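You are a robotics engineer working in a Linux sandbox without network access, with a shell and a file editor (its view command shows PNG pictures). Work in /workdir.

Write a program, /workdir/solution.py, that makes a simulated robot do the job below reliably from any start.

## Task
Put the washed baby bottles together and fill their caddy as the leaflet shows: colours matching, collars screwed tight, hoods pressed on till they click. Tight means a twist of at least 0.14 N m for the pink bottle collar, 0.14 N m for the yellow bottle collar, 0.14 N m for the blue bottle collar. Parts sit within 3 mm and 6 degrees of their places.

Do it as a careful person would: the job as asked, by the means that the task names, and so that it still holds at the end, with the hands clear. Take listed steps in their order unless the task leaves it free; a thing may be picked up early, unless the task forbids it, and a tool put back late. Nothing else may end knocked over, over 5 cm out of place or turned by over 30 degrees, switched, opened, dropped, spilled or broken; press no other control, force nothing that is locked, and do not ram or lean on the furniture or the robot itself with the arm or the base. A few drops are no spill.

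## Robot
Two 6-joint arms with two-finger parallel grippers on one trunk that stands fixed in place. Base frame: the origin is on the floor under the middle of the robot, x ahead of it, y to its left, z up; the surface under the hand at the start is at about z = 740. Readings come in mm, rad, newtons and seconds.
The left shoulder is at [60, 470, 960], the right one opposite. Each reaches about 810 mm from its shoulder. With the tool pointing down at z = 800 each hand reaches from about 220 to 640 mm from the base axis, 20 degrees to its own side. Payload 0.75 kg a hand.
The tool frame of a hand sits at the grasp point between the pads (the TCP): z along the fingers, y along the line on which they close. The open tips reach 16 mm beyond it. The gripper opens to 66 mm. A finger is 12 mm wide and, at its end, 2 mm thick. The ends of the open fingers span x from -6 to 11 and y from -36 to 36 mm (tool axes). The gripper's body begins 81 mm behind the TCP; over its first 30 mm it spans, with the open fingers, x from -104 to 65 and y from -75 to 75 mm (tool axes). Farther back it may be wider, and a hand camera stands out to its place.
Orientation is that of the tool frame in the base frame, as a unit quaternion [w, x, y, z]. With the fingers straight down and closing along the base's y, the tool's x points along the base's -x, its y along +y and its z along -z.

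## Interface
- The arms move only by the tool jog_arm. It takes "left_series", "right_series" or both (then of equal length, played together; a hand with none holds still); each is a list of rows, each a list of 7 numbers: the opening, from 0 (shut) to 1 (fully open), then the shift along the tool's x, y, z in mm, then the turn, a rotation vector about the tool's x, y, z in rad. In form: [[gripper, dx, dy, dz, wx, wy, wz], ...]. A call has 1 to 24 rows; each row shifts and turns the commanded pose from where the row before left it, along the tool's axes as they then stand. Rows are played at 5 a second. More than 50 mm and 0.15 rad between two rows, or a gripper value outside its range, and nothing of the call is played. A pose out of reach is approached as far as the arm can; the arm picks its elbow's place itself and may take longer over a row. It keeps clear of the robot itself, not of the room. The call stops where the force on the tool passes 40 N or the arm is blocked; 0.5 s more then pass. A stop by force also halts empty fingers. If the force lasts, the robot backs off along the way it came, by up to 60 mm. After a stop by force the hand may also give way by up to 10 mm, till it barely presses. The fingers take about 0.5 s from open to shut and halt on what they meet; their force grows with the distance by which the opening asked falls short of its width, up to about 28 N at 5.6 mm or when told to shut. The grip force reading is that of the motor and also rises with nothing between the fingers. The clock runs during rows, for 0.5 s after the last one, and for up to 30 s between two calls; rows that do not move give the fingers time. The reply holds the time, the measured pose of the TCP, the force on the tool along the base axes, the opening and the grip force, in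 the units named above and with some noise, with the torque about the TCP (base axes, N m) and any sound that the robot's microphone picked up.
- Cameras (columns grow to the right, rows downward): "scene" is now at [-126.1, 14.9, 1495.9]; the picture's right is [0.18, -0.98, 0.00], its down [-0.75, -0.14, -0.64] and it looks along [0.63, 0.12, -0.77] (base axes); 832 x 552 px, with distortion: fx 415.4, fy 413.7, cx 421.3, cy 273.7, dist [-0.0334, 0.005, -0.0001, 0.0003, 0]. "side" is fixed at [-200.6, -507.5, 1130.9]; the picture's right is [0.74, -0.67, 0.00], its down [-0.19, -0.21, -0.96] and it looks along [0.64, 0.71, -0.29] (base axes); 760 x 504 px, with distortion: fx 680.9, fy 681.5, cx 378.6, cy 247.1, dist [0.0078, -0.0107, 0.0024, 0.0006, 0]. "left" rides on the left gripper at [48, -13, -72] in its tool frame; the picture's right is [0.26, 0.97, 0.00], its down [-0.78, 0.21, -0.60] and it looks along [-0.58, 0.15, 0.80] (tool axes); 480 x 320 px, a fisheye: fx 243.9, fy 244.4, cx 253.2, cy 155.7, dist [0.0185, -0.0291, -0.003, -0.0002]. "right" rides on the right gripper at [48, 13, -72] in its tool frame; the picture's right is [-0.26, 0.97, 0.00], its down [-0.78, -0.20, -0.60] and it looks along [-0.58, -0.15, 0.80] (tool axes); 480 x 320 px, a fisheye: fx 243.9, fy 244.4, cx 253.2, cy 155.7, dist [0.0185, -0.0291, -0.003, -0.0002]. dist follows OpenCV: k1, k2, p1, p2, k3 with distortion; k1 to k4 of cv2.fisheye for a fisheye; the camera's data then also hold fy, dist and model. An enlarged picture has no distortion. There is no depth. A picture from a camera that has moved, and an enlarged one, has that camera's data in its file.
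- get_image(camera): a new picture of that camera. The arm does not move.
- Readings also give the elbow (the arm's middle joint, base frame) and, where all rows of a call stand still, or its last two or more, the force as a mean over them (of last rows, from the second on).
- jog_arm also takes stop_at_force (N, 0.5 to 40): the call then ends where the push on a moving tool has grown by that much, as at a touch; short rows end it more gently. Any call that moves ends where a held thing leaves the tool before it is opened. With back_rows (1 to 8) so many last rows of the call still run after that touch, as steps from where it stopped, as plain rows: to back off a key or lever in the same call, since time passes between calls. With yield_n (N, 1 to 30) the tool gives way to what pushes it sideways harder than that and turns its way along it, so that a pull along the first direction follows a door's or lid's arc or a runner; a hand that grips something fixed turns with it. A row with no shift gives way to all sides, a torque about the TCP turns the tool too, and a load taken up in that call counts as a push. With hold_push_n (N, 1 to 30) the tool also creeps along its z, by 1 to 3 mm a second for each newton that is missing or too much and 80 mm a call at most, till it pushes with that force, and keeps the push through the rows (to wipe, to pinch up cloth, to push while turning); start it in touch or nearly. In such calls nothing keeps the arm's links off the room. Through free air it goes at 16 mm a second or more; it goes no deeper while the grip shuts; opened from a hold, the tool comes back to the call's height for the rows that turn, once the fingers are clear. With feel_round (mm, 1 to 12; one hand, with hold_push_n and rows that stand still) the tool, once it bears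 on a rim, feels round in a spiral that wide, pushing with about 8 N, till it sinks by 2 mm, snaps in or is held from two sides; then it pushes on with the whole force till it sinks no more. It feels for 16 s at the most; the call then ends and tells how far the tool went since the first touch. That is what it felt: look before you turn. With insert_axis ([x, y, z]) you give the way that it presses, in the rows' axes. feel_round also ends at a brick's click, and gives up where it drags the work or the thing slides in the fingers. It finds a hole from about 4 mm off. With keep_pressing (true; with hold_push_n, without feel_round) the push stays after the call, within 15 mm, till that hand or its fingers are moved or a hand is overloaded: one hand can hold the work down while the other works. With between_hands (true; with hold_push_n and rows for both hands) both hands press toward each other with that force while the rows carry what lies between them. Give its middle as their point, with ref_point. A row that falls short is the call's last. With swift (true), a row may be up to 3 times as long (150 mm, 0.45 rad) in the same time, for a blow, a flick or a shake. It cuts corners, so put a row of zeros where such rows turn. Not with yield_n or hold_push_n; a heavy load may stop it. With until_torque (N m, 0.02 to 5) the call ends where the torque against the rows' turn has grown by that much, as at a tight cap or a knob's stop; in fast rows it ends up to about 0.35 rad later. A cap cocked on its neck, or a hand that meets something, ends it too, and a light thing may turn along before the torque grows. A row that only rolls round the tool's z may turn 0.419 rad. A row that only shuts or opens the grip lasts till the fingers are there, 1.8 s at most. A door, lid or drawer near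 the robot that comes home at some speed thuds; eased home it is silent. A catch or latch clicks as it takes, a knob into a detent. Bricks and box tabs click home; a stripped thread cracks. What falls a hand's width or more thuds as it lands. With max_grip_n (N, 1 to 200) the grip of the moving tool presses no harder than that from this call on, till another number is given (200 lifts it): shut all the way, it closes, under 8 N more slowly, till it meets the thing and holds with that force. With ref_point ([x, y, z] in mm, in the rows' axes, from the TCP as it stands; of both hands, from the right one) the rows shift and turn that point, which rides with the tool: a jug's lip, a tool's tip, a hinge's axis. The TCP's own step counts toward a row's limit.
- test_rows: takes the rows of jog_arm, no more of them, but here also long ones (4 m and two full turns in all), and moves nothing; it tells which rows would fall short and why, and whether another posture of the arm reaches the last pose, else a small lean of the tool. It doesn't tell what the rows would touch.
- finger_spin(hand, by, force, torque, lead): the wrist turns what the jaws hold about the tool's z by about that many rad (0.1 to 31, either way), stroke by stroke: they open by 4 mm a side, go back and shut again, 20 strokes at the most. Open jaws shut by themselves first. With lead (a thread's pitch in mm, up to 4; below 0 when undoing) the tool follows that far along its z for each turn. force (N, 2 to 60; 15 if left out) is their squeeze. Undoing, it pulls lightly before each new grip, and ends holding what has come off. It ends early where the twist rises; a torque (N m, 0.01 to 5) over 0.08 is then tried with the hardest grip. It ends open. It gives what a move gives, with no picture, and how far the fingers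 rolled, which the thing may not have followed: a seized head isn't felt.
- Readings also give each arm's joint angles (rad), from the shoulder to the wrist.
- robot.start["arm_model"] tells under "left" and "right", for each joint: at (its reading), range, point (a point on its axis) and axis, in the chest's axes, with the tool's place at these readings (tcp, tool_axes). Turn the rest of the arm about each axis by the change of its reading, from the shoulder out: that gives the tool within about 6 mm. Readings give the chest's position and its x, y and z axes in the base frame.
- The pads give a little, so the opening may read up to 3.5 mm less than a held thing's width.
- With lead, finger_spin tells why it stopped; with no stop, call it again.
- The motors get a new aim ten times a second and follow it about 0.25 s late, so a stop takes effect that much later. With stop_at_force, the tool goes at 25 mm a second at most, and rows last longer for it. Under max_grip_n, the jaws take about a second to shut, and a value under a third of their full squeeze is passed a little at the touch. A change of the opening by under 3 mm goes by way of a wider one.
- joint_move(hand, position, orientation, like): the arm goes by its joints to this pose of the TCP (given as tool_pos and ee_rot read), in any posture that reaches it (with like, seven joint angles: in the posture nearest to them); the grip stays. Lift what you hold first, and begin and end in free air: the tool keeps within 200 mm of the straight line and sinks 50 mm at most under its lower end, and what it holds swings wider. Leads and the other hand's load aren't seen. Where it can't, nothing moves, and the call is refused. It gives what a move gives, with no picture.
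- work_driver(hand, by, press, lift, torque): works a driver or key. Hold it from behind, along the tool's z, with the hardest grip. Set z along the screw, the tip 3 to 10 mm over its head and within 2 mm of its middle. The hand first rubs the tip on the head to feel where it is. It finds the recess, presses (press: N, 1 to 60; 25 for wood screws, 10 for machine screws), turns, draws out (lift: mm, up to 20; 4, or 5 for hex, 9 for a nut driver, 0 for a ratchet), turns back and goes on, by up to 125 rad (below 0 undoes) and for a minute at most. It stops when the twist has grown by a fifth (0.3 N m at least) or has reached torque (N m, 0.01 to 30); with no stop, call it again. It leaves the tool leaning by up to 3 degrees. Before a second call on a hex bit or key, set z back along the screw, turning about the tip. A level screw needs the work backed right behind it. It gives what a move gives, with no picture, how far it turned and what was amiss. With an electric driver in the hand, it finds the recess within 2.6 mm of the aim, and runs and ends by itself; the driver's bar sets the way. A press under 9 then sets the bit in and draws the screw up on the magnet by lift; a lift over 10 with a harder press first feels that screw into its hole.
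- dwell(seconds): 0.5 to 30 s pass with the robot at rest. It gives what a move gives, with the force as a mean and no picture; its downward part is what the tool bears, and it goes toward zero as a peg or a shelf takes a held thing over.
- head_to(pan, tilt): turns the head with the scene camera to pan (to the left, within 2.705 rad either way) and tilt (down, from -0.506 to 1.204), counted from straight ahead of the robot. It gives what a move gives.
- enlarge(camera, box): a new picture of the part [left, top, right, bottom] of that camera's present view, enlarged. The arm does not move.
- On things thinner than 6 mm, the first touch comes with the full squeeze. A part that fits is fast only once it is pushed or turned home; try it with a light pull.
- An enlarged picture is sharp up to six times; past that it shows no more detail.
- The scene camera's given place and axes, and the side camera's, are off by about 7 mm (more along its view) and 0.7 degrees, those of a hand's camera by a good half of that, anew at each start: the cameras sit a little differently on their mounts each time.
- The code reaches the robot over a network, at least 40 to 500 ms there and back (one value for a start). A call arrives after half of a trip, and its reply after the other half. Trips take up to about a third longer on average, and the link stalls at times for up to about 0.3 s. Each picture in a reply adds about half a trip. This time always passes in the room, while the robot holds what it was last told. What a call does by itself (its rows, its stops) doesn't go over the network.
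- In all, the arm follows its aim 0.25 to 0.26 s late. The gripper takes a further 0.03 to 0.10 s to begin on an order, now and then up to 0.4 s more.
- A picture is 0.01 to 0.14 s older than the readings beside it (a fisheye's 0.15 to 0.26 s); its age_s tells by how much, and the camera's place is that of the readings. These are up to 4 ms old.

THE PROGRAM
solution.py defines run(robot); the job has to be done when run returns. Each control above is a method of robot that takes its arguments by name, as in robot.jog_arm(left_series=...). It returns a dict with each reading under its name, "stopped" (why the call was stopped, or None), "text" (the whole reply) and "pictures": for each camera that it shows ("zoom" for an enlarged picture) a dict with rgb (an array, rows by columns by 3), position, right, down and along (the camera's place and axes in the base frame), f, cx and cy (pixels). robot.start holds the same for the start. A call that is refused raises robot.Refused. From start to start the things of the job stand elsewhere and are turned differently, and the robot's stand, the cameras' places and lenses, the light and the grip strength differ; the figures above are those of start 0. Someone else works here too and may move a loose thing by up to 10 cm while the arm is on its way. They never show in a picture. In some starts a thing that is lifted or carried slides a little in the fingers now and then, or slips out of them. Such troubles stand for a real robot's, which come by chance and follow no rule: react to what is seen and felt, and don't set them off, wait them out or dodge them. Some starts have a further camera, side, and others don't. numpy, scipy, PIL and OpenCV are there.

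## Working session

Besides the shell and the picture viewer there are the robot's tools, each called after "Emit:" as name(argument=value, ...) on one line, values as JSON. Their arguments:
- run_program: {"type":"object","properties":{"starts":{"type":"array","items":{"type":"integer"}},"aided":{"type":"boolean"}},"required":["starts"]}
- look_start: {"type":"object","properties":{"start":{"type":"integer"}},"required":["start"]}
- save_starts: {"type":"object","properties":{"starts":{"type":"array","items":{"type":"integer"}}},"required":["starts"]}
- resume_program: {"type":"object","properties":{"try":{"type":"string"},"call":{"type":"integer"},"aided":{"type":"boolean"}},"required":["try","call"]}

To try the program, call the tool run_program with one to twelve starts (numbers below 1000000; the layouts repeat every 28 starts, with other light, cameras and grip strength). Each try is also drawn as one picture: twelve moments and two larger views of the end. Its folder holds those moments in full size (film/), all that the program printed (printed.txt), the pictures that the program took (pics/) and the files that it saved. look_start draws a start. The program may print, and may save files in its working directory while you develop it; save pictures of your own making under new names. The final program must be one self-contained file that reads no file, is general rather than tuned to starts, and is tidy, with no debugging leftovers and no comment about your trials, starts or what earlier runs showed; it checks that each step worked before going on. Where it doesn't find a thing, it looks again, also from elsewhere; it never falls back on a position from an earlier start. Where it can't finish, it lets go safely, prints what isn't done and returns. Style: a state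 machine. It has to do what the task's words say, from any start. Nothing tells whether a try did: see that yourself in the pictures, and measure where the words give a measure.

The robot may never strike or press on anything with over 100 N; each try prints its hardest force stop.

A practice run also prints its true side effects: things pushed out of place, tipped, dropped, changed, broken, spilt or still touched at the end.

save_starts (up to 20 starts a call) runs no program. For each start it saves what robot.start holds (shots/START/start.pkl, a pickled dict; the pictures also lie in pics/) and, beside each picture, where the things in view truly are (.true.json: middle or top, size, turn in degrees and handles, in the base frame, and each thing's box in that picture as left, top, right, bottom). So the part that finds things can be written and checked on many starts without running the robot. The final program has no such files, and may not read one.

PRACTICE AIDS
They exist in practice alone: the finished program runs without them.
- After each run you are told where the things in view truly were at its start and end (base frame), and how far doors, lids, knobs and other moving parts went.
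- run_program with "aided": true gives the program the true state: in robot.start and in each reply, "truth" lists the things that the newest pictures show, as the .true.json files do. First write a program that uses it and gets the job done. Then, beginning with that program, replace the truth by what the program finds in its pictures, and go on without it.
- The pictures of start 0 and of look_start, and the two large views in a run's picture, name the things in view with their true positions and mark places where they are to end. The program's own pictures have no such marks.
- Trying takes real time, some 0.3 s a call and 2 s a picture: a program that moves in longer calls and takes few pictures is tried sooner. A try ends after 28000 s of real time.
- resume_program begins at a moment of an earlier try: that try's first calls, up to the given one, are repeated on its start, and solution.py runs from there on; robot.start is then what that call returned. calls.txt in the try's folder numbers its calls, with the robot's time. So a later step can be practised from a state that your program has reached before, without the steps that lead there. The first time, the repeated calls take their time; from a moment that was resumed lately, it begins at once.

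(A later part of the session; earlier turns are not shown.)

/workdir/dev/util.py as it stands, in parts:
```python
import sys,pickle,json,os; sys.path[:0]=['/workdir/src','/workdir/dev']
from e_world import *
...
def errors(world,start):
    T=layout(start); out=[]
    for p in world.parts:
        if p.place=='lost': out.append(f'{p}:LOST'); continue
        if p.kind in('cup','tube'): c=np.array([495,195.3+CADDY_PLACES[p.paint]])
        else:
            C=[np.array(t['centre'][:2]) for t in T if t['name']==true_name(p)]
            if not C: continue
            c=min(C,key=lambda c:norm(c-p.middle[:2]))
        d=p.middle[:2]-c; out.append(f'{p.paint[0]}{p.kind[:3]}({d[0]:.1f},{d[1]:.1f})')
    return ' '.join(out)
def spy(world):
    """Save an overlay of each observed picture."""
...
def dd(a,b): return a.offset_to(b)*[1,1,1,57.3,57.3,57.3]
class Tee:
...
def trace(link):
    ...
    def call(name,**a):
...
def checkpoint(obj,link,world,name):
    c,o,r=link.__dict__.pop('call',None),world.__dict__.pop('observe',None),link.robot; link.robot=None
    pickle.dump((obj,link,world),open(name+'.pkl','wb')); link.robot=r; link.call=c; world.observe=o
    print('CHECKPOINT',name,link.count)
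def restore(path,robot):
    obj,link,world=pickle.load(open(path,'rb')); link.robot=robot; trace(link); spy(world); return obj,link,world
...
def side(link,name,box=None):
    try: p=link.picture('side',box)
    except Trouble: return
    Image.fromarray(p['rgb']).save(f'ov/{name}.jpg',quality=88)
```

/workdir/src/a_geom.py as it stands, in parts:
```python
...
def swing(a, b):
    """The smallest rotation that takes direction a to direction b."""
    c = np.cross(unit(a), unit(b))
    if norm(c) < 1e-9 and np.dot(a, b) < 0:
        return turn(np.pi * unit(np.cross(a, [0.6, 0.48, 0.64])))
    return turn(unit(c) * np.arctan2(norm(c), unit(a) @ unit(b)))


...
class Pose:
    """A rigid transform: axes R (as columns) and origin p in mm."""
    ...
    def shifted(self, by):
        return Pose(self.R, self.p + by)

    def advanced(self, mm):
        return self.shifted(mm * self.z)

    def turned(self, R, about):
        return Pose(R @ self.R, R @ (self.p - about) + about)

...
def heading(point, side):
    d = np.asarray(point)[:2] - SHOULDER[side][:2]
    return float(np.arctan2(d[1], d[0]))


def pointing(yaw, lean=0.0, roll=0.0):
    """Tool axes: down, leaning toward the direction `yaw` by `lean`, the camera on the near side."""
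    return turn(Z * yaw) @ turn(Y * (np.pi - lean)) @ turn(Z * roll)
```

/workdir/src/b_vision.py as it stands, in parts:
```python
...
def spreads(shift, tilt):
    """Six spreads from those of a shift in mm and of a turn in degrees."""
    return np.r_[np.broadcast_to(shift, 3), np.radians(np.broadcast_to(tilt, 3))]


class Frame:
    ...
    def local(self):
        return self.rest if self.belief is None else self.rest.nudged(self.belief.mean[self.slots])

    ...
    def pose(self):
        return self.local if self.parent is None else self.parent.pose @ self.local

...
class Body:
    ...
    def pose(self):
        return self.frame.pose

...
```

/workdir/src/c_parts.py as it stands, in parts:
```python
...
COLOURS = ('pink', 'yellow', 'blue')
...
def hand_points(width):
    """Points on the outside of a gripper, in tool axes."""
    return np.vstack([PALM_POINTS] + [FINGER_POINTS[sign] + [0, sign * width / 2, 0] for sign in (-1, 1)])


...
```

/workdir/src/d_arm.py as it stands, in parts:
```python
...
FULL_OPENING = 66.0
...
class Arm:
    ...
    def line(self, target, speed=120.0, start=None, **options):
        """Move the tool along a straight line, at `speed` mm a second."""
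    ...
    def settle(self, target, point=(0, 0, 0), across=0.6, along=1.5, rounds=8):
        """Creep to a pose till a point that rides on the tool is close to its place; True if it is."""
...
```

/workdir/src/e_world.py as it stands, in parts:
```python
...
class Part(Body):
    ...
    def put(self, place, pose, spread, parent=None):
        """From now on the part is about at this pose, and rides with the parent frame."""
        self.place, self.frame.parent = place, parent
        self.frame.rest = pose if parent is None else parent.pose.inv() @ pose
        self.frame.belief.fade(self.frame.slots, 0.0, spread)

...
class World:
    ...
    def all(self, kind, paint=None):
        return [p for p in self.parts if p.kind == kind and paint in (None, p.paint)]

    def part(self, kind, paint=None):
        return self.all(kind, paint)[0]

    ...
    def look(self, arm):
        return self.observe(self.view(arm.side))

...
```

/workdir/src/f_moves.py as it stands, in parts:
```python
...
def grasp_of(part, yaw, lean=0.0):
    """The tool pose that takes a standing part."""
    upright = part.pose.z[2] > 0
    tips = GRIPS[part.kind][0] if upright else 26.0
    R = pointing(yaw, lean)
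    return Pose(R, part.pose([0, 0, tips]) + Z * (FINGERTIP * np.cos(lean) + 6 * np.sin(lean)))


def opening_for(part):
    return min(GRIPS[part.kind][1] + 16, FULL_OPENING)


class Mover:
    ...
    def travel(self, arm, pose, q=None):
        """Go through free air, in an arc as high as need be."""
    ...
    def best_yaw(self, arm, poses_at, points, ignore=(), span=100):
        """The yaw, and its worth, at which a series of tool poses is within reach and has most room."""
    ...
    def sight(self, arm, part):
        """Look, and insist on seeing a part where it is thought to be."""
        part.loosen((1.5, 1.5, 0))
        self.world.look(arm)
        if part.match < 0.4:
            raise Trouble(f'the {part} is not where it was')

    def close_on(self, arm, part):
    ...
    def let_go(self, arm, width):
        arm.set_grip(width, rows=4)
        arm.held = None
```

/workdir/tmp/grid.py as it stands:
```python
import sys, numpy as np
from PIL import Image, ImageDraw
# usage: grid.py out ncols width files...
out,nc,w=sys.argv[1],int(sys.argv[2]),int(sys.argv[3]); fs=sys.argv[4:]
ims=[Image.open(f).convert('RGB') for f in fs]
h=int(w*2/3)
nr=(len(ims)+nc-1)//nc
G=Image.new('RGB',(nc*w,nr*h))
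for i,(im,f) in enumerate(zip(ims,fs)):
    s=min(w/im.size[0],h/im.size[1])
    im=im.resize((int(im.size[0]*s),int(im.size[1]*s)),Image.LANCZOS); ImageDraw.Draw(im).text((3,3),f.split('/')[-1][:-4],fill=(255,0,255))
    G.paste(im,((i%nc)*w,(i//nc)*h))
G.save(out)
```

```bash
cd /workdir && sed -n '/#2[2-9] /,$p' runs/008_start0/log.txt | head -125 | cut -c1-200; tail -3 runs/008_start0/log.txt; cd runs/008_start0/ov; python3 /workdir/tmp/grid.py /workdir/tmp/a.png 4 480 009.jpg 011.jpg pink_b.jpg 014.jpg pink_c.jpg 016.jpg 017.jpg pink_d.jpg 018.jpg 019.jpg 020.jpg 021.jpg
```

```text
   #23 t53 jog_a l n12  p[380.3  82.1 897.6] w66.1 g0.1 F[ 7.2 -9.3 -2. ] Mz0.03  left joints allow a turn about the tool's z of: [3.142, -2.967]
  look6 0.6s ycup0.9 bcup0.8 pcol0.9 ycol0.9 bcol0.8 phoo1.0 yhoo1.0 bhoo1.0 otea0.9 otea1.0 gtub1.0
   #25 t58 jog_a l n14  p[389.9 488.5 915.4] w66.1 g0.1 F[ 8.6 -0.1 -3.3] Mz-0.07  left joints allow a turn about the tool's z of: [3.142, -2.967]
  look7 0.3s pbot0.7 ybot0.9 gbru0.8
   #27 t60 jog_a l n2  p[389.7 490.1 879.9] w66.1 g0.1 F[ 1.6 -0.7  3.6] Mz-0.01  left joints allow a turn about the tool's z of: [3.142, -2.967]
  look8 0.3s pbot0.8 ybot0.9
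   #29 t62 jog_a l n3  p[392.  489.4 847. ] w66.1 g0.0 F[ 1.  -0.8  4.2] Mz0.0  left joints allow a turn about the tool's z of: [3.142, -2.967]
   #30 t63 jog_a l n3  p[390.6 488.7 843.1] w66.1 g0.2 F[1.7 0.4 3.9] Mz0.11  left joints allow a turn about the tool's z of: [3.142, -2.967]
settle True [ 0.03  0.32  0.98 -0.    0.19 -0.13]
   #31 t65 jog_a l n5 {'max_grip_n': 200} p[390.4 488.6 842.6] w50.4 g27.7 F[-4.2  1.   4.1] Mz-0.01  left joints allow a turn about the tool's z of: [3.142, -2.967]
   #32 t67 jog_a l n7  p[390.4 488.2 913. ] w50.4 g27.9 F[ 1.1 -0.5 -5.8] Mz-0.04  left joints allow a turn about the tool's z of: [3.142, -2.967]
  look9 0.3s pbot0.8 ybot1.0
inhand [  0.18   0.09 -10.8 ] [-0.  0.  1.]
   #34 t72 jog_a l n18  p[328.6  30.  940.2] w50.4 g28.1 F[-6.8 12.4 -2.6] Mz-0.03  left joints allow a turn about the tool's z of: [4.014, -1.92]
  look10 0.8s bcup0.9 pbot0.9 pcol0.9 ycol0.9 bhoo1.0 otea1.0 otea1.0
inhand [  0.2    0.08 -10.81] [-0.01  0.    1.  ]
59.99999999999999 [ 1.11  0.63  2.01 -0.02 -1.03  3.13] -0.07197827413627467
70.0 [ 1.02  0.63  2.   -0.33 -1.04 -3.01] 0.045299824226608276
80.0 [ 0.93  0.65  1.95 -0.62 -1.06 -2.86] 0.1948045750344547
90.0 [ 0.86  0.69  1.86 -0.9  -1.1  -2.71] 0.3440165754703606
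100.0 [ 0.8   0.74  1.75 -1.14 -1.17 -2.57] 0.4818422049625991
110.0 [ 0.77  0.8   1.6  -1.35 -1.27 -2.43] 0.417159846062505
119.99999999999999 [ 0.74  0.88  1.42 -1.51 -1.38 -2.3 ] 0.337045184245525
   #36 t79 jog_a r n24  p[ 486.8 -303.   950. ] w66.1 g0.0 F[-7.6 -2.1  0.2] Mz-0.07  right joints allow a turn about the tool's z of: [4.363, -1.92]
   #37 t85 jog_a r n24  p[335.7 -61.9 906.7] w66.1 g0.1 F[-5.4 -3.8  4.8] Mz-0.18  right joints allow a turn about the tool's z of: [5.76, -0.175]
   #38 t86 jog_a r n1  p[328.  -60.3 905.7] w66.1 g0.0 F[-3.7 -3.4  4.2] Mz-0.17  right joints allow a turn about the tool's z of: [5.76, -0.175]
  look11 0.7s pcup0.9 ycup1.0 pbot0.7 ybot0.5 ycol1.0 otea0.9 otea1.0 gbru0.9
   #41 t88 jog_a r n2  p[327.  -17.6 907. ] w66.1 g0.1 F[-5.1 -5.   4.6] Mz0.2  right joints allow a turn about the tool's z of: [5.76, -0.175]
  look12 0.5s pcup1.0 ycup0.9 pbot0.7 ybot0.6 ycol1.0 otea0.9 otea1.0 gbru0.9
   #43 t91 jog_a r n4  p[328.7  29.3 905.4] w66.1 g0.2 F[-5.3 -6.7  4.5] Mz0.2  right joints allow a turn about the tool's z of: [5.76, -0.349]
settle True [ 0.31 -0.58  1.11  0.28 -0.06 -0.44]
  look13 0.4s pcup0.8 pbot0.7 ybot0.7 otea1.0 otea1.0 gbru1.0
miss [ 0.63 -1.44  2.14  0.59  0.11 -0.44]
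   #46 t94 jog_a r n5 {'max_grip_n': 200} p[329.7  31.5 904.8] w47.6 g27.0 F[-3.4 -3.7  0.9] Mz0.05  right joints allow a turn about the tool's z of: [5.76, -0.349]
   #47 t96 jog_a l n4  p[330.2  29.1 940. ] w66.1 g0.0 F[ 0.7 -2.   1.8] Mz0.0  left joints allow a turn about the tool's z of: [4.014, -1.92]
   #48 t97 jog_a l n4  p[ 330.4   29.6 1016.7] w66.1 g0.0 F[-7.  13.5 -4.3] Mz-0.04  left joints allow a turn about the tool's z of: [4.014, -1.92]
   #49 t98 jog_a r n3  p[331.7 -27.1 900.6] w47.6 g27.8 F[ 6.1  6.9 -7.8] Mz-0.19  right joints allow a turn about the tool's z of: [5.76, -0.175]
   #50 t104 jog_a r n24  p[328.1 -29.6 901.3] w47.6 g28.3 F[ 3.6  3.6 -7.5] Mz0.11  right joints allow a turn about the tool's z of: [3.316, -2.618]
   #51 t106 jog_a r n10  p[329.4 -30.1 901.8] w47.6 g27.9 F[ 2.8  2.3 -6.4] Mz0.15  right joints allow a turn about the tool's z of: [2.618, -3.316]
   #52 t108 jog_a r n3  p[329.1  28.4 898.5] w47.6 g28.0 F[-5.  -7.1  3.6] Mz0.22  right joints allow a turn about the tool's z of: [2.618, -3.491]
  look14 0.3s pcup0.9 pbot0.8 ybot0.6 gbru0.9
inhand [46.61 -0.02 -2.24] [-1.    0.    0.01] [0.   0.02 1.  ]
  look15 0.6s ycup0.7 bcup0.8 pbot0.7 bbot0.9 pcol0.8 bcol0.9 phoo0.4 bhoo0.1 otea1.0 otea1.0 gtub1.0
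   #56 t111 jog_a l n2  p[328.2  29.2 980.4] w66.1 g0.1 F[  9.5 -15.5   1.5] Mz0.01  left joints allow a turn about the tool's z of: [4.014, -1.92]
  look16 0.9s ycup0.7 bcup0.8 pbot0.7 pcol0.8 phoo0.2 bhoo0.0 otea1.0 otea0.9 gtub1.0
   #58 t114 jog_a l n5  p[329.4  29.1 934.4] w66.1 g0.0 F[ 0.1 -1.1  4.1] Mz0.04  left joints allow a turn about the tool's z of: [4.014, -1.92]
settle True [ 0.61 -0.52 -1.08 -0.28 -0.06  0.24]
   #60 t116 jog_a l n5 {'max_grip_n': 200} p[329.3  29.1 931.4] w50.0 g27.4 F[-4.   5.4  0.2] Mz-0.01  left joints allow a turn about the tool's z of: [4.014, -1.92]
   #61 t118 jog_a r n4  p[330.7  30.1 897.9] w65.5 g0.0 F[-3.1 -2.6  2.3] Mz-0.06  right joints allow a turn about the tool's z of: [2.618, -3.491]
   #62 t120 jog_a r n4  p[333.6 -59.4 896.2] w65.5 g0.0 F[ 4.7  5.3 -7.6] Mz-0.2  right joints allow a turn about the tool's z of: [2.618, -3.316]
   #63 t125 jog_a r n24  p[ 351.9 -427.3  985.1] w65.5 g0.1 F[7.8 1.8 1.3] Mz0.04  right joints allow a turn about the tool's z of: [2.793, -3.142]
   #64 t127 jog_a r n6  p[ 271.  -437.3 1010.7] w65.5 g0.1 F[7.  2.3 2.7] Mz0.03  right joints allow a turn about the tool's z of: [2.793, -3.142]
  look17 1.2s pbot0.8 pcol0.8 ycol1.0 bhoo1.0 otea1.0 otea0.9
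inhand [-1.01 -0.35 79.78] [ 0.01  0.   -1.  ]
   #66 t132 jog_a l n13  p[499.5 285.2 895.3] w50.0 g28.0 F[12.2 -6.  -0.4] Mz0.07  left joints allow a turn about the tool's z of: [3.142, -2.967]
  look18 0.5s pcup0.9 ycup0.9 bcup1.0 pbot0.9 otea0.9 gbru1.0
   #68 t134 jog_a l n2  p[499.6 285.2 867.7] w50.0 g28.0 F[ 0.7 -0.5  2.4] Mz0.0  left joints allow a turn about the tool's z of: [3.142, -2.967]
  look19 0.5s pcup1.0 ycup0.9 pbot0.9 otea1.0 gbru1.0
settle True [-0.2   0.18 -1.47 -0.13 -0.13  0.06]
   #70 t137 jog_a l n4  p[498.9 285.6 848.2] w50.0 g27.9 F[ 1.6 -0.5  3.5] Mz0.04  left joints allow a turn about the tool's z of: [3.142, -2.967]
at 20 [-0.89  0.8  20.4 ]
   #71 t138 jog_a l n3  p[499.3 285.4 836.5] w50.0 g27.7 F[ 1.3 -1.   3.2] Mz0.05  left joints allow a turn about the tool's z of: [3.142, -2.967]
at 8 [-0.28  0.68  8.75]
   #72 t139 jog_a l n2  p[499.2 285.3 830.4] w50.0 g27.7 F[1.4 0.1 3.3] Mz-0.02  left joints allow a turn about the tool's z of: [3.142, -2.967]
at 2 [-0.39  0.48  2.6 ]
   #73 t140 jog_a l n2  p[499.7 285.4 829.5] w50.0 g27.9 F[ 0.1 -0.3  7.9] Mz0.04  left joints allow a turn about the tool's z of: [3.142, -2.967]
at -2 [0.44 0.51 1.71]
   #74 t142 jog_a l n4  p[499.9 285.1 827.2] w66.1 g0.1 F[ 0.4 -1.   3.7] Mz0.03  left joints allow a turn about the tool's z of: [3.142, -2.967]
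   #75 t143 jog_a l n3  p[499.  285.4 896.9] w66.1 g0.0 F[ 1.5 -0.5 -5.6] Mz-0.01  left joints allow a turn about the tool's z of: [3.142, -2.967]
  look20 0.5s pcup0.8 ycup0.9 bcup0.8 pbot0.7 otea1.0 gbru1.0
placed [-5.44  0.61 -0.34] [-0.02  0.    1.  ]
   #77 t147 jog_a l n12  p[481.5 483.5 915. ] w66.1 g0.0 F[12.1  0.4 -0.9] Mz-0.02  left joints allow a turn about the tool's z of: [3.665, -2.443]
  look21 0.1s ybot0.7 gbru0.9
   #79 t149 jog_a l n2  p[479.8 483.5 876.5] w66.1 g0.0 F[0.6 0.6 3.6] Mz0.05  left joints allow a turn about the tool's z of: [3.665, -2.443]
  look22 0.1s ybot0.8 gbru0.9
   #81 t151 jog_a l n3  p[479.7 483.3 844.2] w66.1 g0.2 F[ 0.8 -0.2  3.4] Mz0.0  left joints allow a turn about the tool's z of: [3.665, -2.443]
   #82 t152 jog_a l n3  p[479.2 483.8 841.6] w66.1 g0.1 F[-7.2 -0.4  1.2] Mz0.01  left joints allow a turn about the tool's z of: [3.665, -2.443]
   #83 t154 jog_a l n3  p[482.1 485.2 843.7] w66.1 g0.1 F[-9.4 -0.5  0.6] Mz-0.08  left joints allow a turn about the tool's z of: [3.665, -2.443]
   #84 t155 jog_a l n3  p[480.7 484.  843.5] w66.1 g0.1 F[10.3  0.  -3.5] Mz-0.02  left joints allow a turn about the tool's z of: [3.665, -2.443]
settle True [ 0.99  0.15  0.6  -0.01 -0.28  0.08]
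   #85 t157 jog_a l n5 {'max_grip_n': 200} p[480.8 483.6 843.6] w50.4 g27.6 F[10.1  0.1  0.5] Mz-0.02  left joints allow a turn about the tool's z of: [3.665, -2.443]
   #86 t159 jog_a l n7  p[481.8 483.5 913.2] w50.4 g28.0 F[ 1.5 -0.5 -6.1] Mz-0.08  left joints allow a turn about the tool's z of: [3.665, -2.443]
  look23 0.2s ybot0.7 gbru1.0
inhand [ -1.24  -0.06 -10.01] [ 0.01 -0.    1.  ]
   #88 t164 jog_a l n16  p[326.4  28.2 941. ] w50.4 g27.7 F[-4.7  9.  -0.6] Mz-0.01  left joints allow a turn about the tool's z of: [4.189, -1.92]
  look24 1.4s ycup0.8 bcup0.8 ybot1.0 pcol0.8 ycol0.9 bhoo1.0 otea1.0 otea1.0
inhand [ -1.22  -0.05 -10.05] [ 0.01 -0.    1.  ]
59.99999999999999 [ 1.12  0.62  2.04 -0.02 -1.03  3.13] -0.07779549701650268
70.0 [ 1.02  0.62  2.02 -0.32 -1.04 -3.  ] 0.05124966697238076
80.0 [ 0.94  0.64  1.97 -0.62 -1.06 -2.85] 0.2004647049151691
90.0 [ 0.86  0.68  1.89 -0.9  -1.11 -2.71] 0.3489979199403299
100.0 [ 0.81  0.73  1.77 -1.14 -1.18 -2.56] 0.4928240917003084
110.0 [ 0.77  0.79  1.62 -1.34 -1.27 -2.43] 0.43000860361986815
119.99999999999999 [ 0.75  0.87  1.45 -1.51 -1.39 -2.3 ] 0.35013099344462684
   #90 t171 jog_a r n24  p[ 488.4 -300.4  949.9] w65.5 g0.0 F[-6.8 -3.3  2.4] Mz-0.15  right joints allow a turn about the tool's z of: [4.363, -1.92]
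   #91 t177 jog_a r n24  p[334.  -65.9 906.2] w65.5 g0.0 F[-5.3 -3.7  4.2] Mz-0.21  right joints allow a turn about the tool's z of: [5.76, -0.175]
   #92 t178 jog_a r n1  p[326.9 -64.3 907. ] w65.5 g0.1 F[-4.4 -2.2  4.2] Mz-0.2  right joints allow a turn about the tool's z of: [5.76, -0.175]
  look25 0.4s pcup0.7 ycup0.9 pbot0.3 ybot0.7 ycol1.0 otea0.9 otea1.0 gbru1.0
   #95 t180 jog_a r n2  p[324.2 -23.5 906.3] w65.5 g0.1 F[-5.  -5.4  4.5] Mz0.22  right joints allow a turn about the tool's z of: [5.76, -0.175]
  look26 0.7s pcup0.8 ycup1.0 pbot0.2 ybot0.8 ycol1.0 otea1.0 otea1.0 gbru1.0
   #97 t183 jog_a r n4  p[324.3  26.1 904.9] w65.5 g0.2 F[-4.8 -7.2  4.4] Mz0.19  right joints allow a turn about the tool's z of: [5.76, -0.349]
   #98 t184 jog_a r n3  p[329.3  27.1 906. ] w65.5 g0.1 F[-5.5 -6.1  4.2] Mz0.02  right joints allow a turn about the tool's z of: [5.76, -0.349]
   #99 t185 jog_a r n3  p[327.8  26.2 902.9] w65.5 g0.1 F[0.6 0.9 4.4] Mz-0.22  right joints allow a turn about the tool's z of: [5.76, -0.349]
   #100 t186 jog_a r n3  p[327.3  26.8 902.8] w65.5 g0.1 F[ 5.4  6.4 -7.6] Mz0.06  right joints allow a turn about the tool's z of: [5.76, -0.349]
   #101 t188 jog_a r n3  p[325.5  27.2 906.5] w65.5 g0.1 F[ 3.6  3.5 -6.3] Mz0.09  right joints allow a turn about the tool's z of: [5.76, -0.349]
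   #102 t189 jog_a r n3  p[325.5  26.7 905.1] w65.5 g0.0 F[-3.7 -5.8  2.4] Mz0.03  right joints allow a turn about the tool's z of: [5.76, -0.349]
   #103 t190 jog_a r n3  p[328.2  27.2 905.2] w65.5 g0.1 F[-5.6 -5.4  3.9] Mz-0.19  right joints allow a turn about the tool's z of: [5.76, -0.349]
settle True [-0.71 -0.01  0.98  0.23 -0.03 -0.29]
  look27 0.8s pcup0.8 pbot0.2 ybot0.8 otea0.9 otea1.0 gbru1.0
miss [-0.7  -0.16  0.76  0.59  0.07 -0.19]
   #106 t194 jog_a r n5 {'max_grip_n': 200} p[328.2  28.1 905.1] w47.9 g28.1 F[-5.8 -5.3  4.2] Mz-0.1  right joints allow a turn about the tool's z of: [5.76, -0.349]
   #107 t195 jog_a l n4  p[326.5  26.8 941.2] w66.1 g0.1 F[-6.  11.1 -2.3] Mz-0.05  left joints allow a turn about the tool's z of: [4.189, -1.92]
   #108 t197 jog_a l n4  p[ 326.8   25.9 1015.5] w66.1 g0.0 F[-7.7 14.1 -5.1] Mz-0.02  left joints allow a turn about the tool's z of: [4.189, -1.92]
   #109 t198 jog_a r n3  p[331.5 -32.9 901.9] w47.9 g27.9 F[ 5.5  6.3 -8.1] Mz-0.18  right joints allow a turn about the tool's z of: [5.76, -0.175]
   #110 t204 jog_a r n24  p[327.1 -32.9 903.4] w47.9 g27.9 F[ 1.1  0.1 -4.5] Mz-0.06  right joints allow a turn about the tool's z of: [3.316, -2.618]
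   #111 t206 jog_a r n10  p[327.3 -32.9 903.7] w47.9 g28.1 F[ 0.6  0.5 -2.6] Mz-0.12  right joints allow a turn about the tool's z of: [2.618, -3.316]
   #112 t208 jog_a r n3  p[325.7  26.1 901.2] w47.9 g27.9 F[-5.  -7.4  4. ] Mz0.22  right joints allow a turn about the tool's z of: [2.618, -3.491]
  look28 0.6s pcup0.2 pbot0.4 ybot0.6 gbru0.3
inhand [44.58 -0.19  0.48] [-1.    0.   -0.01] [-0.  0.  1.]
  look29 0.8s ycup0.8 bcup0.8 ybot0.7 bbot0.8 pcol0.8 bcol0.9 phoo0.2 yhoo0.7 bhoo0.0 otea1.0 otea0.9 gtub1.0
   #116 t212 jog_a l n2  p[324.9  25.6 985.4] w66.1 g0.0 F[ 10.  -17.5   3.3] Mz0.09  left joints allow a turn about the tool's z of: [4.189, -1.92]
  look30 1.0s ycup0.7 bcup0.8 ybot0.8 bbot0.7 pcol0.9 bhoo0.1 otea1.0 otea0.9 gtub1.0
   #118 t215 jog_a l n5  p[326.3  29.7 938.7] w66.1 g0.1 F[ 0.7 -0.3  3.1] Mz0.02  left joints allow a turn about the tool's z of: [4.189, -1.92]
   #119 t216 jog_a l n3  p[327.2  27.7 934.5] w66.1 g0.1 F[-6.2 11.8 -2.5] Mz-0.01  left joints allow a turn about the tool's z of: [4.189, -1.92]
   #120 t218 jog_a l n3  p[325.8  26.4 934.5] w66.1 g0.0 F[ 4.2 -6.9 -3.7] Mz-0.02  left joints allow a turn about the tool's z of: [4.189, -1.92]
  look48 0.7s pcup0.5 ycup0.9 bcup0.7 ybot0.9 bbot1.0 pcol0.9 bcol1.0 yhoo0.9 gtub0.8
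placed [-0.23  0.06  0.53] [0. 0. 1.]
CHECKPOINT bottles 213
```

View /workdir/tmp/a.png

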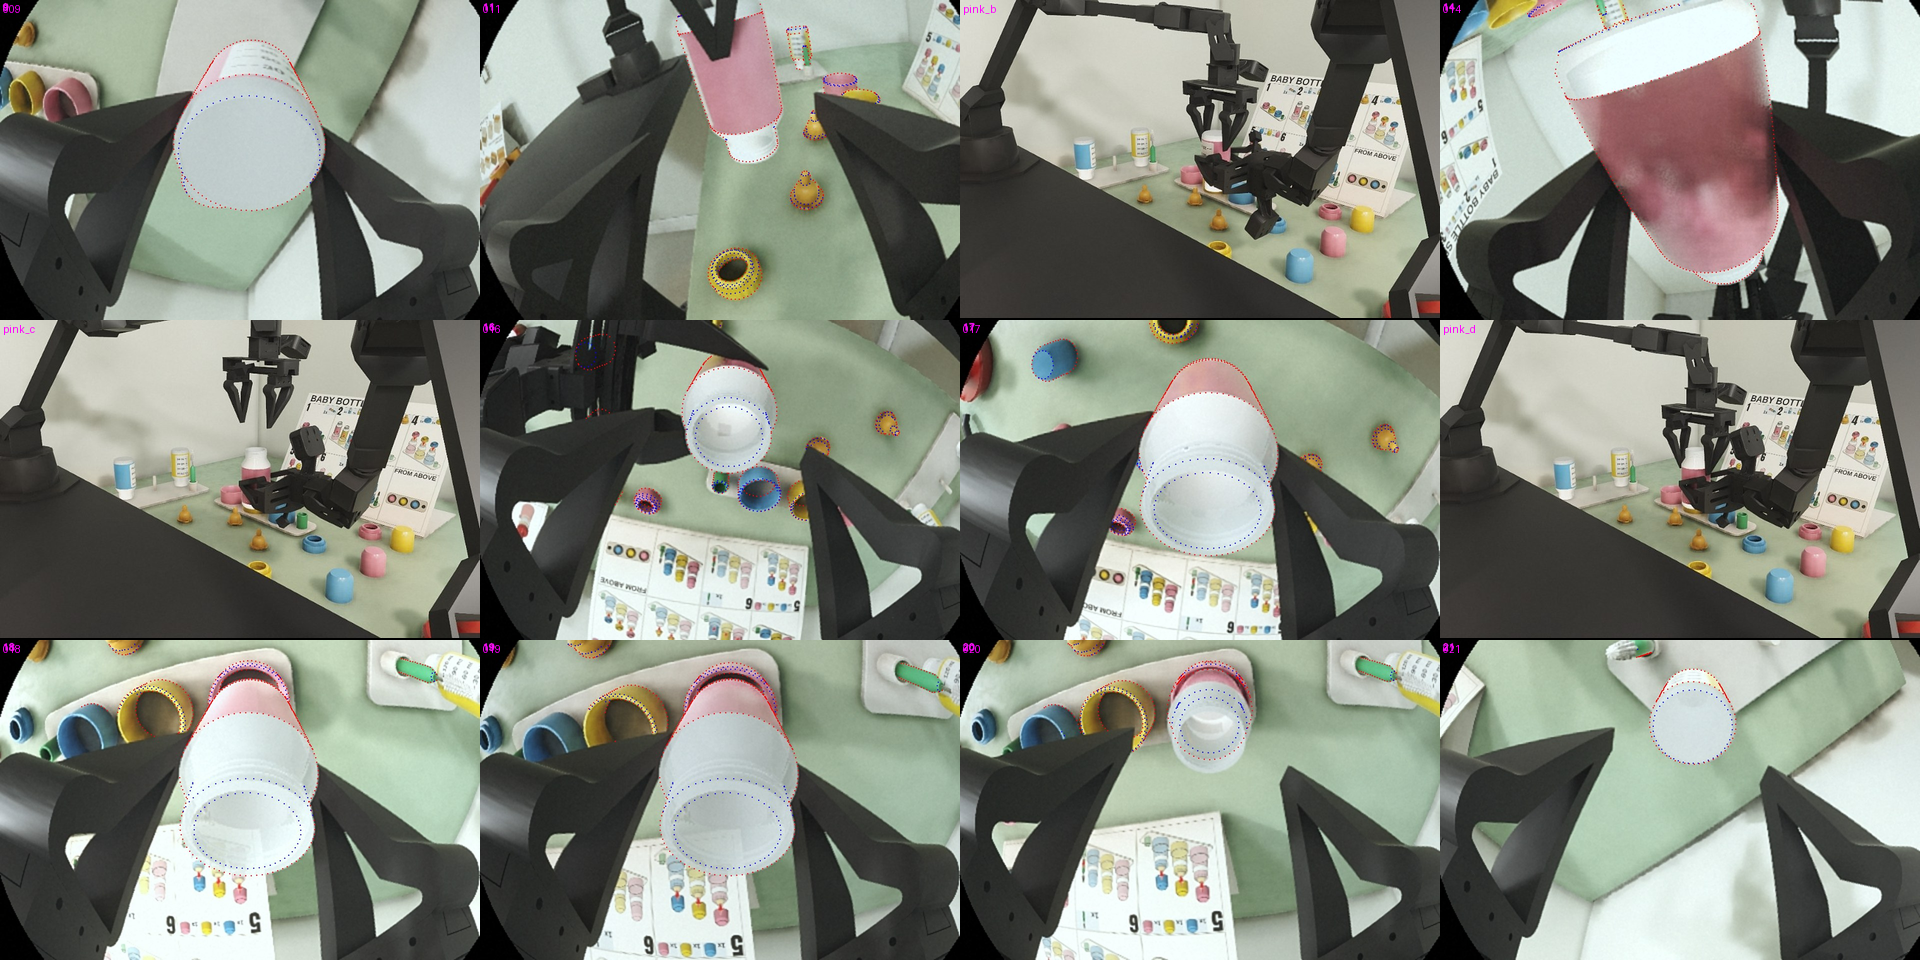

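```bash
cd /workdir
sed -i "s/CADDY_PLACES = .*/CADDY_PLACES = {'pink': 85.0, 'yellow': 0.0, 'blue': -85.0, 'green': -145.0}/" src/c_parts.py
sed -i "s/re.match(r'\\\\s\*(t:|left_|right_|chest|head pan|truth)',l)/re.match(r'\\\\s*(t:|left_|right_|left joints|right joints|chest|head pan|truth)',l)/; s/195.3+CADDY/195+CADDY/" dev/util.py; grep -n "re.match" dev/util.py
cat >> src/f_moves.py <<'EOF'

    def pick(self, arm, part, yaw, lean=0.0):
        arm.grip = opening_for(part) / FULL_OPENING
        self.travel(arm, grasp_of(part, yaw, lean).advanced(-75))
        self.sight(arm, part)
        arm.line(grasp_of(part, yaw, lean).advanced(-32))
        self.sight(arm, part)
        grasp = grasp_of(part, yaw, lean)
        arm.line(grasp, 60)
        arm.settle(grasp, across=1.0)
        self.close_on(arm, part)
        arm.line(grasp.shifted(Z * 70), 60)
        self.world.look(arm)

    def holding_at(self, arm, place, yaw, lean=0.0):
        """The tool pose that has the held part stand upright with its foot at a place."""
        tool = Pose(pointing(yaw, lean))
        held = tool @ arm.held.frame.local
        return tool.turned(swing(held.z, Z), held.p).shifted(place - held.p)
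EOF
cat > solution.py <<'EOF'
import sys; sys.path[:0]=['/workdir/dev']
from util import *
def run(robot):
    sys.stdout=Tee()
    m,link,world=restore('/workdir/runs/008_start0/bottles.pkl',robot); L,R=link.arms['left'],link.arms['right']
    for c in COLOURS:
        cup=world.part('cup',c); world.part('bottle',c).put('caddy',Pose(None,cup.pose.p),spreads((.4,.4,.1),.3),cup.frame)
    for c,t in zip(COLOURS,sorted(world.all('teat'),key=lambda t:-t.pose.p[1])):
        b=world.part('bottle',c)
        _,yaw=m.best_yaw(L,lambda y:[grasp_of(t,y),grasp_of(t,y).advanced(-75)],hand_points(opening_for(t)),[t])
        m.pick(L,t,yaw); print('inhand',t.frame.local.p,t.frame.local.z)
        yaw=heading(b.pose.p,'left'); over=lambda h: m.holding_at(L,b.pose([0,0,101.7+h]),yaw)
        m.travel(L,over(45)); world.look(L); L.line(over(10),60); world.look(L); print('inhand',t.frame.local.p,t.frame.local.z)
        print('settle',L.settle(over(8),t.frame.local.p),dd(L.pose,over(8)))
        for h in (2,-1,-4):
            L.line(over(h),20); print('at',h,t.pose.p-b.pose.p)
        m.let_go(L,44); t.put('caddy',Pose(None,b.pose([0,0,101.7])),spreads((1,1,1),1.5),b.frame); L.line(L.pose.shifted(Z*40),60); world.look(L); print('placed',t.pose.p-b.pose.p,t.pose.z)
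    side(link,'teats',[180,200,520,420])
    checkpoint(m,link,world,'teats')
    c='yellow'; t=world.part('collar',c); b=world.part('bottle',c)
    _,yaw=m.best_yaw(L,lambda y:[grasp_of(t,y),grasp_of(t,y).advanced(-75)],hand_points(opening_for(t)),[t])
    m.pick(L,t,yaw); print('inhand',t.frame.local.p,t.frame.local.z)
    yaw=heading(b.pose.p,'left'); over=lambda h: m.holding_at(L,b.pose([0,0,h]),yaw)
    m.travel(L,over(160)); world.look(L); L.line(over(120),60); world.look(L); print('inhand',t.frame.local.p,t.frame.local.z)
    print('settle',L.settle(over(116),t.frame.local.p),dd(L.pose,over(116)))
    for h in (108,104,100,97,94):
        L.line(over(h),20); print('at',h,t.pose.p-b.pose.p)
    world.look(L); side(link,'collar0',[300,150,480,270])
    checkpoint(m,link,world,'collar')
    for k in range(6):
        link.call('jog_arm',left_series=[[0,0,0,0,0,0,0.15]]*3,hold_push_n=5); print('turn',t.pose.p-b.pose.p,L.q[5])
    world.look(L); side(link,'collar1',[300,150,480,270])
    for k in range(3):
        r=link.call('finger_spin',hand='left',by=6.28,force=25,torque=0.16,lead=3); print('spin',t.pose.p-b.pose.p,L.q[5]); side(link,f'collar{k+2}',[300,150,480,270])
EOF
```

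```text
60:        rest=[l for l in txt.split('\n') if l.strip() and not re.match(r'\s*(t:|left_|right_|left joints|right joints|chest|head pan|truth)',l)]
```

Emit:
resume_program(try="008_start0", call=213)

```text
start 0: the program crashed; ended at 418 s after 34 calls; force stops 0; side effects: none; picture: runs/009_start0/film.png
truly, at the start (base frame, mm): pink baby bottle middle [389.0, 485.0, 800.0], turned 87.0 degrees; bottle teat middle [336.0, 269.0, 760.0], turned 117.0 degrees; yellow baby bottle middle [474.0, 481.0, 800.0], turned 157.0 degrees; bottle teat middle [412.0, 178.0, 760.0], turned 99.0 degrees; blue baby bottle middle [304.0, 489.0, 800.0], turned -133.0 degrees; bottle teat middle [368.0, 57.0, 760.0], turned 98.0 degrees; teat brush middle [471.0, 419.0, 805.0], turned 87.0 degrees; pink bottle collar middle [586.0, -64.0, 751.0], turned 81.0 degrees; pink bottle hood middle [454.0, -150.0, 762.0], turned 73.0 degrees; yellow bottle collar middle [285.0, -25.0, 751.0], turned 72.0 degrees; yellow bottle hood middle [583.0, -138.0, 762.0], turned 94.0 degrees; blue bottle collar middle [448.0, -22.0, 751.0], turned 79.0 degrees; blue bottle hood middle [341.0, -157.0, 762.0], turned 74.0 degrees; bottle drying board middle [388.0, 465.0, 765.0], turned -93.0 degrees; baby bottle caddy middle [495.0, 175.0, 760.0], turned -90.0 degrees; juicer lid middle [350.0, -355.0, 782.0], turned 90.0 degrees
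truly, at the end (base frame, mm): pink baby bottle middle [496.0, 280.0, 801.0], turned 74.0 degrees; bottle teat middle [496.0, 280.0, 870.0], turned 129.0 degrees; yellow baby bottle middle [496.0, 194.0, 801.0], turned 22.0 degrees; bottle teat middle [418.0, 262.0, 760.0], turned 95.0 degrees; blue baby bottle middle [496.0, 110.0, 801.0], turned -81.0 degrees; bottle teat middle [368.0, 57.0, 760.0], turned 98.0 degrees; teat brush middle [471.0, 419.0, 805.0], turned 87.0 degrees; pink bottle collar middle [586.0, -64.0, 751.0], turned 81.0 degrees; pink bottle hood middle [454.0, -150.0, 762.0], turned 73.0 degrees; yellow bottle collar middle [285.0, -25.0, 751.0], turned 72.0 degrees; yellow bottle hood middle [583.0, -138.0, 762.0], turned 94.0 degrees; blue bottle collar middle [448.0, -22.0, 751.0], turned 79.0 degrees; blue bottle hood middle [341.0, -157.0, 762.0], turned 74.0 degrees; baby bottle caddy middle [495.0, 175.0, 760.0], turned -90.0 degrees; juicer lid middle [350.0, -355.0, 782.0], turned 90.0 degrees; bottle drying board middle [388.0, 465.0, 765.0], turned -93.0 degrees
Traceback (most recent call last):
  File "solution.py", line 11, in run
    m.pick(L,t,yaw); print('inhand',t.frame.local.p,t.frame.local.z)
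    ~~~~~~^^^^^^^^^
  File "/workdir/src/f_moves.py", line 95, in pick
    self.sight(arm, part)
    ~~~~~~~~~~^^^^^^^^^^^
  File "/workdir/src/f_moves.py", line 74, in sight
    raise Trouble(f'the {part} is not where it was')
d_arm.Trouble: the teat is not where it was
```

```bash
cd /workdir && cut -c1-220 runs/009_start0/log.txt; cd runs/009_start0/ov; python3 /workdir/tmp/grid.py /workdir/tmp/a.png 3 640 002.jpg 003.jpg 004.jpg 005.jpg 006.jpg 007.jpg
```

```text
   #1 t370 jog_a l n16  p[346.8 273.9 842.2] w42.7 g0.1 F[ 5.8 -4.5 -3.6] Mz-0.03  
  look1 0.8s pcup0.9 ycup0.8 bcup1.0 pbot0.8 ybot0.8 bbot0.8 otea0.9 otea0.9
   #3 t372 jog_a l n2  p[344.1 273.  798.1] w42.7 g0.0 F[ 1.8 -0.8  4.4] Mz-0.03  
  look2 0.8s pcup0.7 ycup0.8 bcup0.9 pbot0.9 ybot1.0 bbot0.8 otea0.9 otea0.8
   #5 t375 jog_a l n3  p[343.5 274.1 766.5] w42.7 g0.1 F[ 1.4 -0.2  3.6] Mz0.06  
   #6 t377 jog_a l n3  p[342.8 273.9 762.7] w42.7 g0.1 F[-3.1  2.6  3.3] Mz-0.06  
   #7 t378 jog_a l n3  p[344.7 270.5 766.3] w42.7 g0.0 F[ 2.2 -1.8 -5.3] Mz-0.02  
   #8 t379 jog_a l n3  p[344.8 271.4 765.2] w42.7 g0.0 F[ 1.6 -1.1  3.8] Mz0.1  
   #9 t380 jog_a l n3  p[344.3 271.8 764.7] w42.7 g0.1 F[ 0.4 -1.1  2.1] Mz-0.01  
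   #10 t383 jog_a l n5 {'max_grip_n': 14} p[344.  273.5 764.2] w25.9 g14.0 F[-1.3  1.6  2. ] Mz0.06  
   #11 t384 jog_a l n6  p[343.6 271.1 834.5] w25.9 g13.8 F[ 0.9  0.1 -5.7] Mz-0.07  
  look3 0.9s ycup0.9 bcup1.0 ybot0.8 bbot0.9 otea1.0 otea0.9
inhand [-1.17  0.17 24.25] [ 0.01  0.   -1.  ]
   #13 t389 jog_a l n10  p[502.8 286.  918.2] w25.9 g13.8 F[-9.4  3.2 -2.2] Mz-0.04  
  look4 0.7s pcup0.7 ycup0.8 bcup1.0 pbot1.0 ybot1.0 otea0.9 otea1.0 gbru1.0
   #15 t392 jog_a l n3  p[502.8 286.2 884.3] w25.9 g13.0 F[ 0.6 -0.3  3.4] Mz-0.03  
  look5 0.6s pcup0.8 ycup0.8 pbot1.0 ybot1.0 otea1.0 otea1.0 gbru1.0
inhand [-1.19  0.19 24.29] [ 0.01 -0.   -1.  ]
   #17 t394 jog_a l n3  p[502.6 284.5 879.2] w25.9 g13.7 F[-4.7  2.2  1.8] Mz-0.05  
   #18 t395 jog_a l n3  p[507.  282.3 882.2] w25.9 g12.9 F[ 1.8 -0.8 -4.9] Mz0.0  
   #19 t397 jog_a l n3  p[503.9 284.5 885.1] w25.9 g13.3 F[11.7 -6.6 -3.4] Mz-0.02  
   #20 t398 jog_a l n3  p[502.9 284.6 883. ] w25.9 g13.1 F[-7.3  4.   1.2] Mz-0.02  
   #21 t399 jog_a l n3  p[502.5 284.8 881. ] w25.9 g13.2 F[-7.2  3.   2.6] Mz-0.02  
   #22 t401 jog_a l n3  p[506.3 283.2 882.8] w25.9 g13.6 F[ 7.4 -3.9 -3.3] Mz0.04  
   #23 t402 jog_a l n3  p[501.9 286.2 881.6] w25.9 g13.8 F[ 3.7 -2.  -3.9] Mz-0.06  
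   #24 t403 jog_a l n3  p[502.7 285.  881.7] w25.9 g13.8 F[-10.    4.8   0.2] Mz-0.03  
settle False [ 1.03 -0.74  0.34 -0.14 -0.26  0.02]
   #25 t404 jog_a l n2  p[503.1 284.8 876.5] w25.9 g13.7 F[ 2.1 -0.9  2.6] Mz0.03  
at 2 [ -0.63   0.46 104.21]
   #26 t405 jog_a l n2  p[503.7 285.  874.9] w25.9 g13.4 F[-5.2  1.6  4.3] Mz0.03  
at -1 [ -0.03   0.64 102.59]
   #27 t406 jog_a l n2  p[504.5 284.3 875. ] w25.9 g13.6 F[ 2.6 -1.4 13.9] Mz0.05  
at -4 [  0.97  -0.1  102.67]
   #28 t408 jog_a l n4  p[503.6 284.9 869.4] w43.8 g0.0 F[-0.8  0.3  2.8] Mz0.03  
   #29 t410 jog_a l n4  p[503.9 284.8 908.6] w43.8 g0.1 F[ 2.4 -1.3 -5.3] Mz0.0  
  look6 0.7s pcup0.7 ycup0.8 bcup1.0 pbot1.0 ybot0.9 otea1.0 otea1.0 gbru1.0
placed [ -0.36   0.13 102.  ] [-0.01  0.    1.  ]
   #31 t415 jog_a l n18  p[422.  181.2 840.1] w43.8 g0.0 F[ 1.1 -0.7  3.9] Mz0.04  
  look7 0.6s pcup0.6 ycup0.9 bcup0.9 pbot0.8 ybot0.9 bbot1.0 otea0.9 otea1.0 gbru0.7
   #33 t417 jog_a l n2  p[420.  183.8 797.3] w43.8 g0.0 F[ 0.  -0.5  3.7] Mz0.04  
  look8 0.4s pcup0.6 ycup0.8 bcup1.0 pbot0.8 ybot0.8 otea0.0
```

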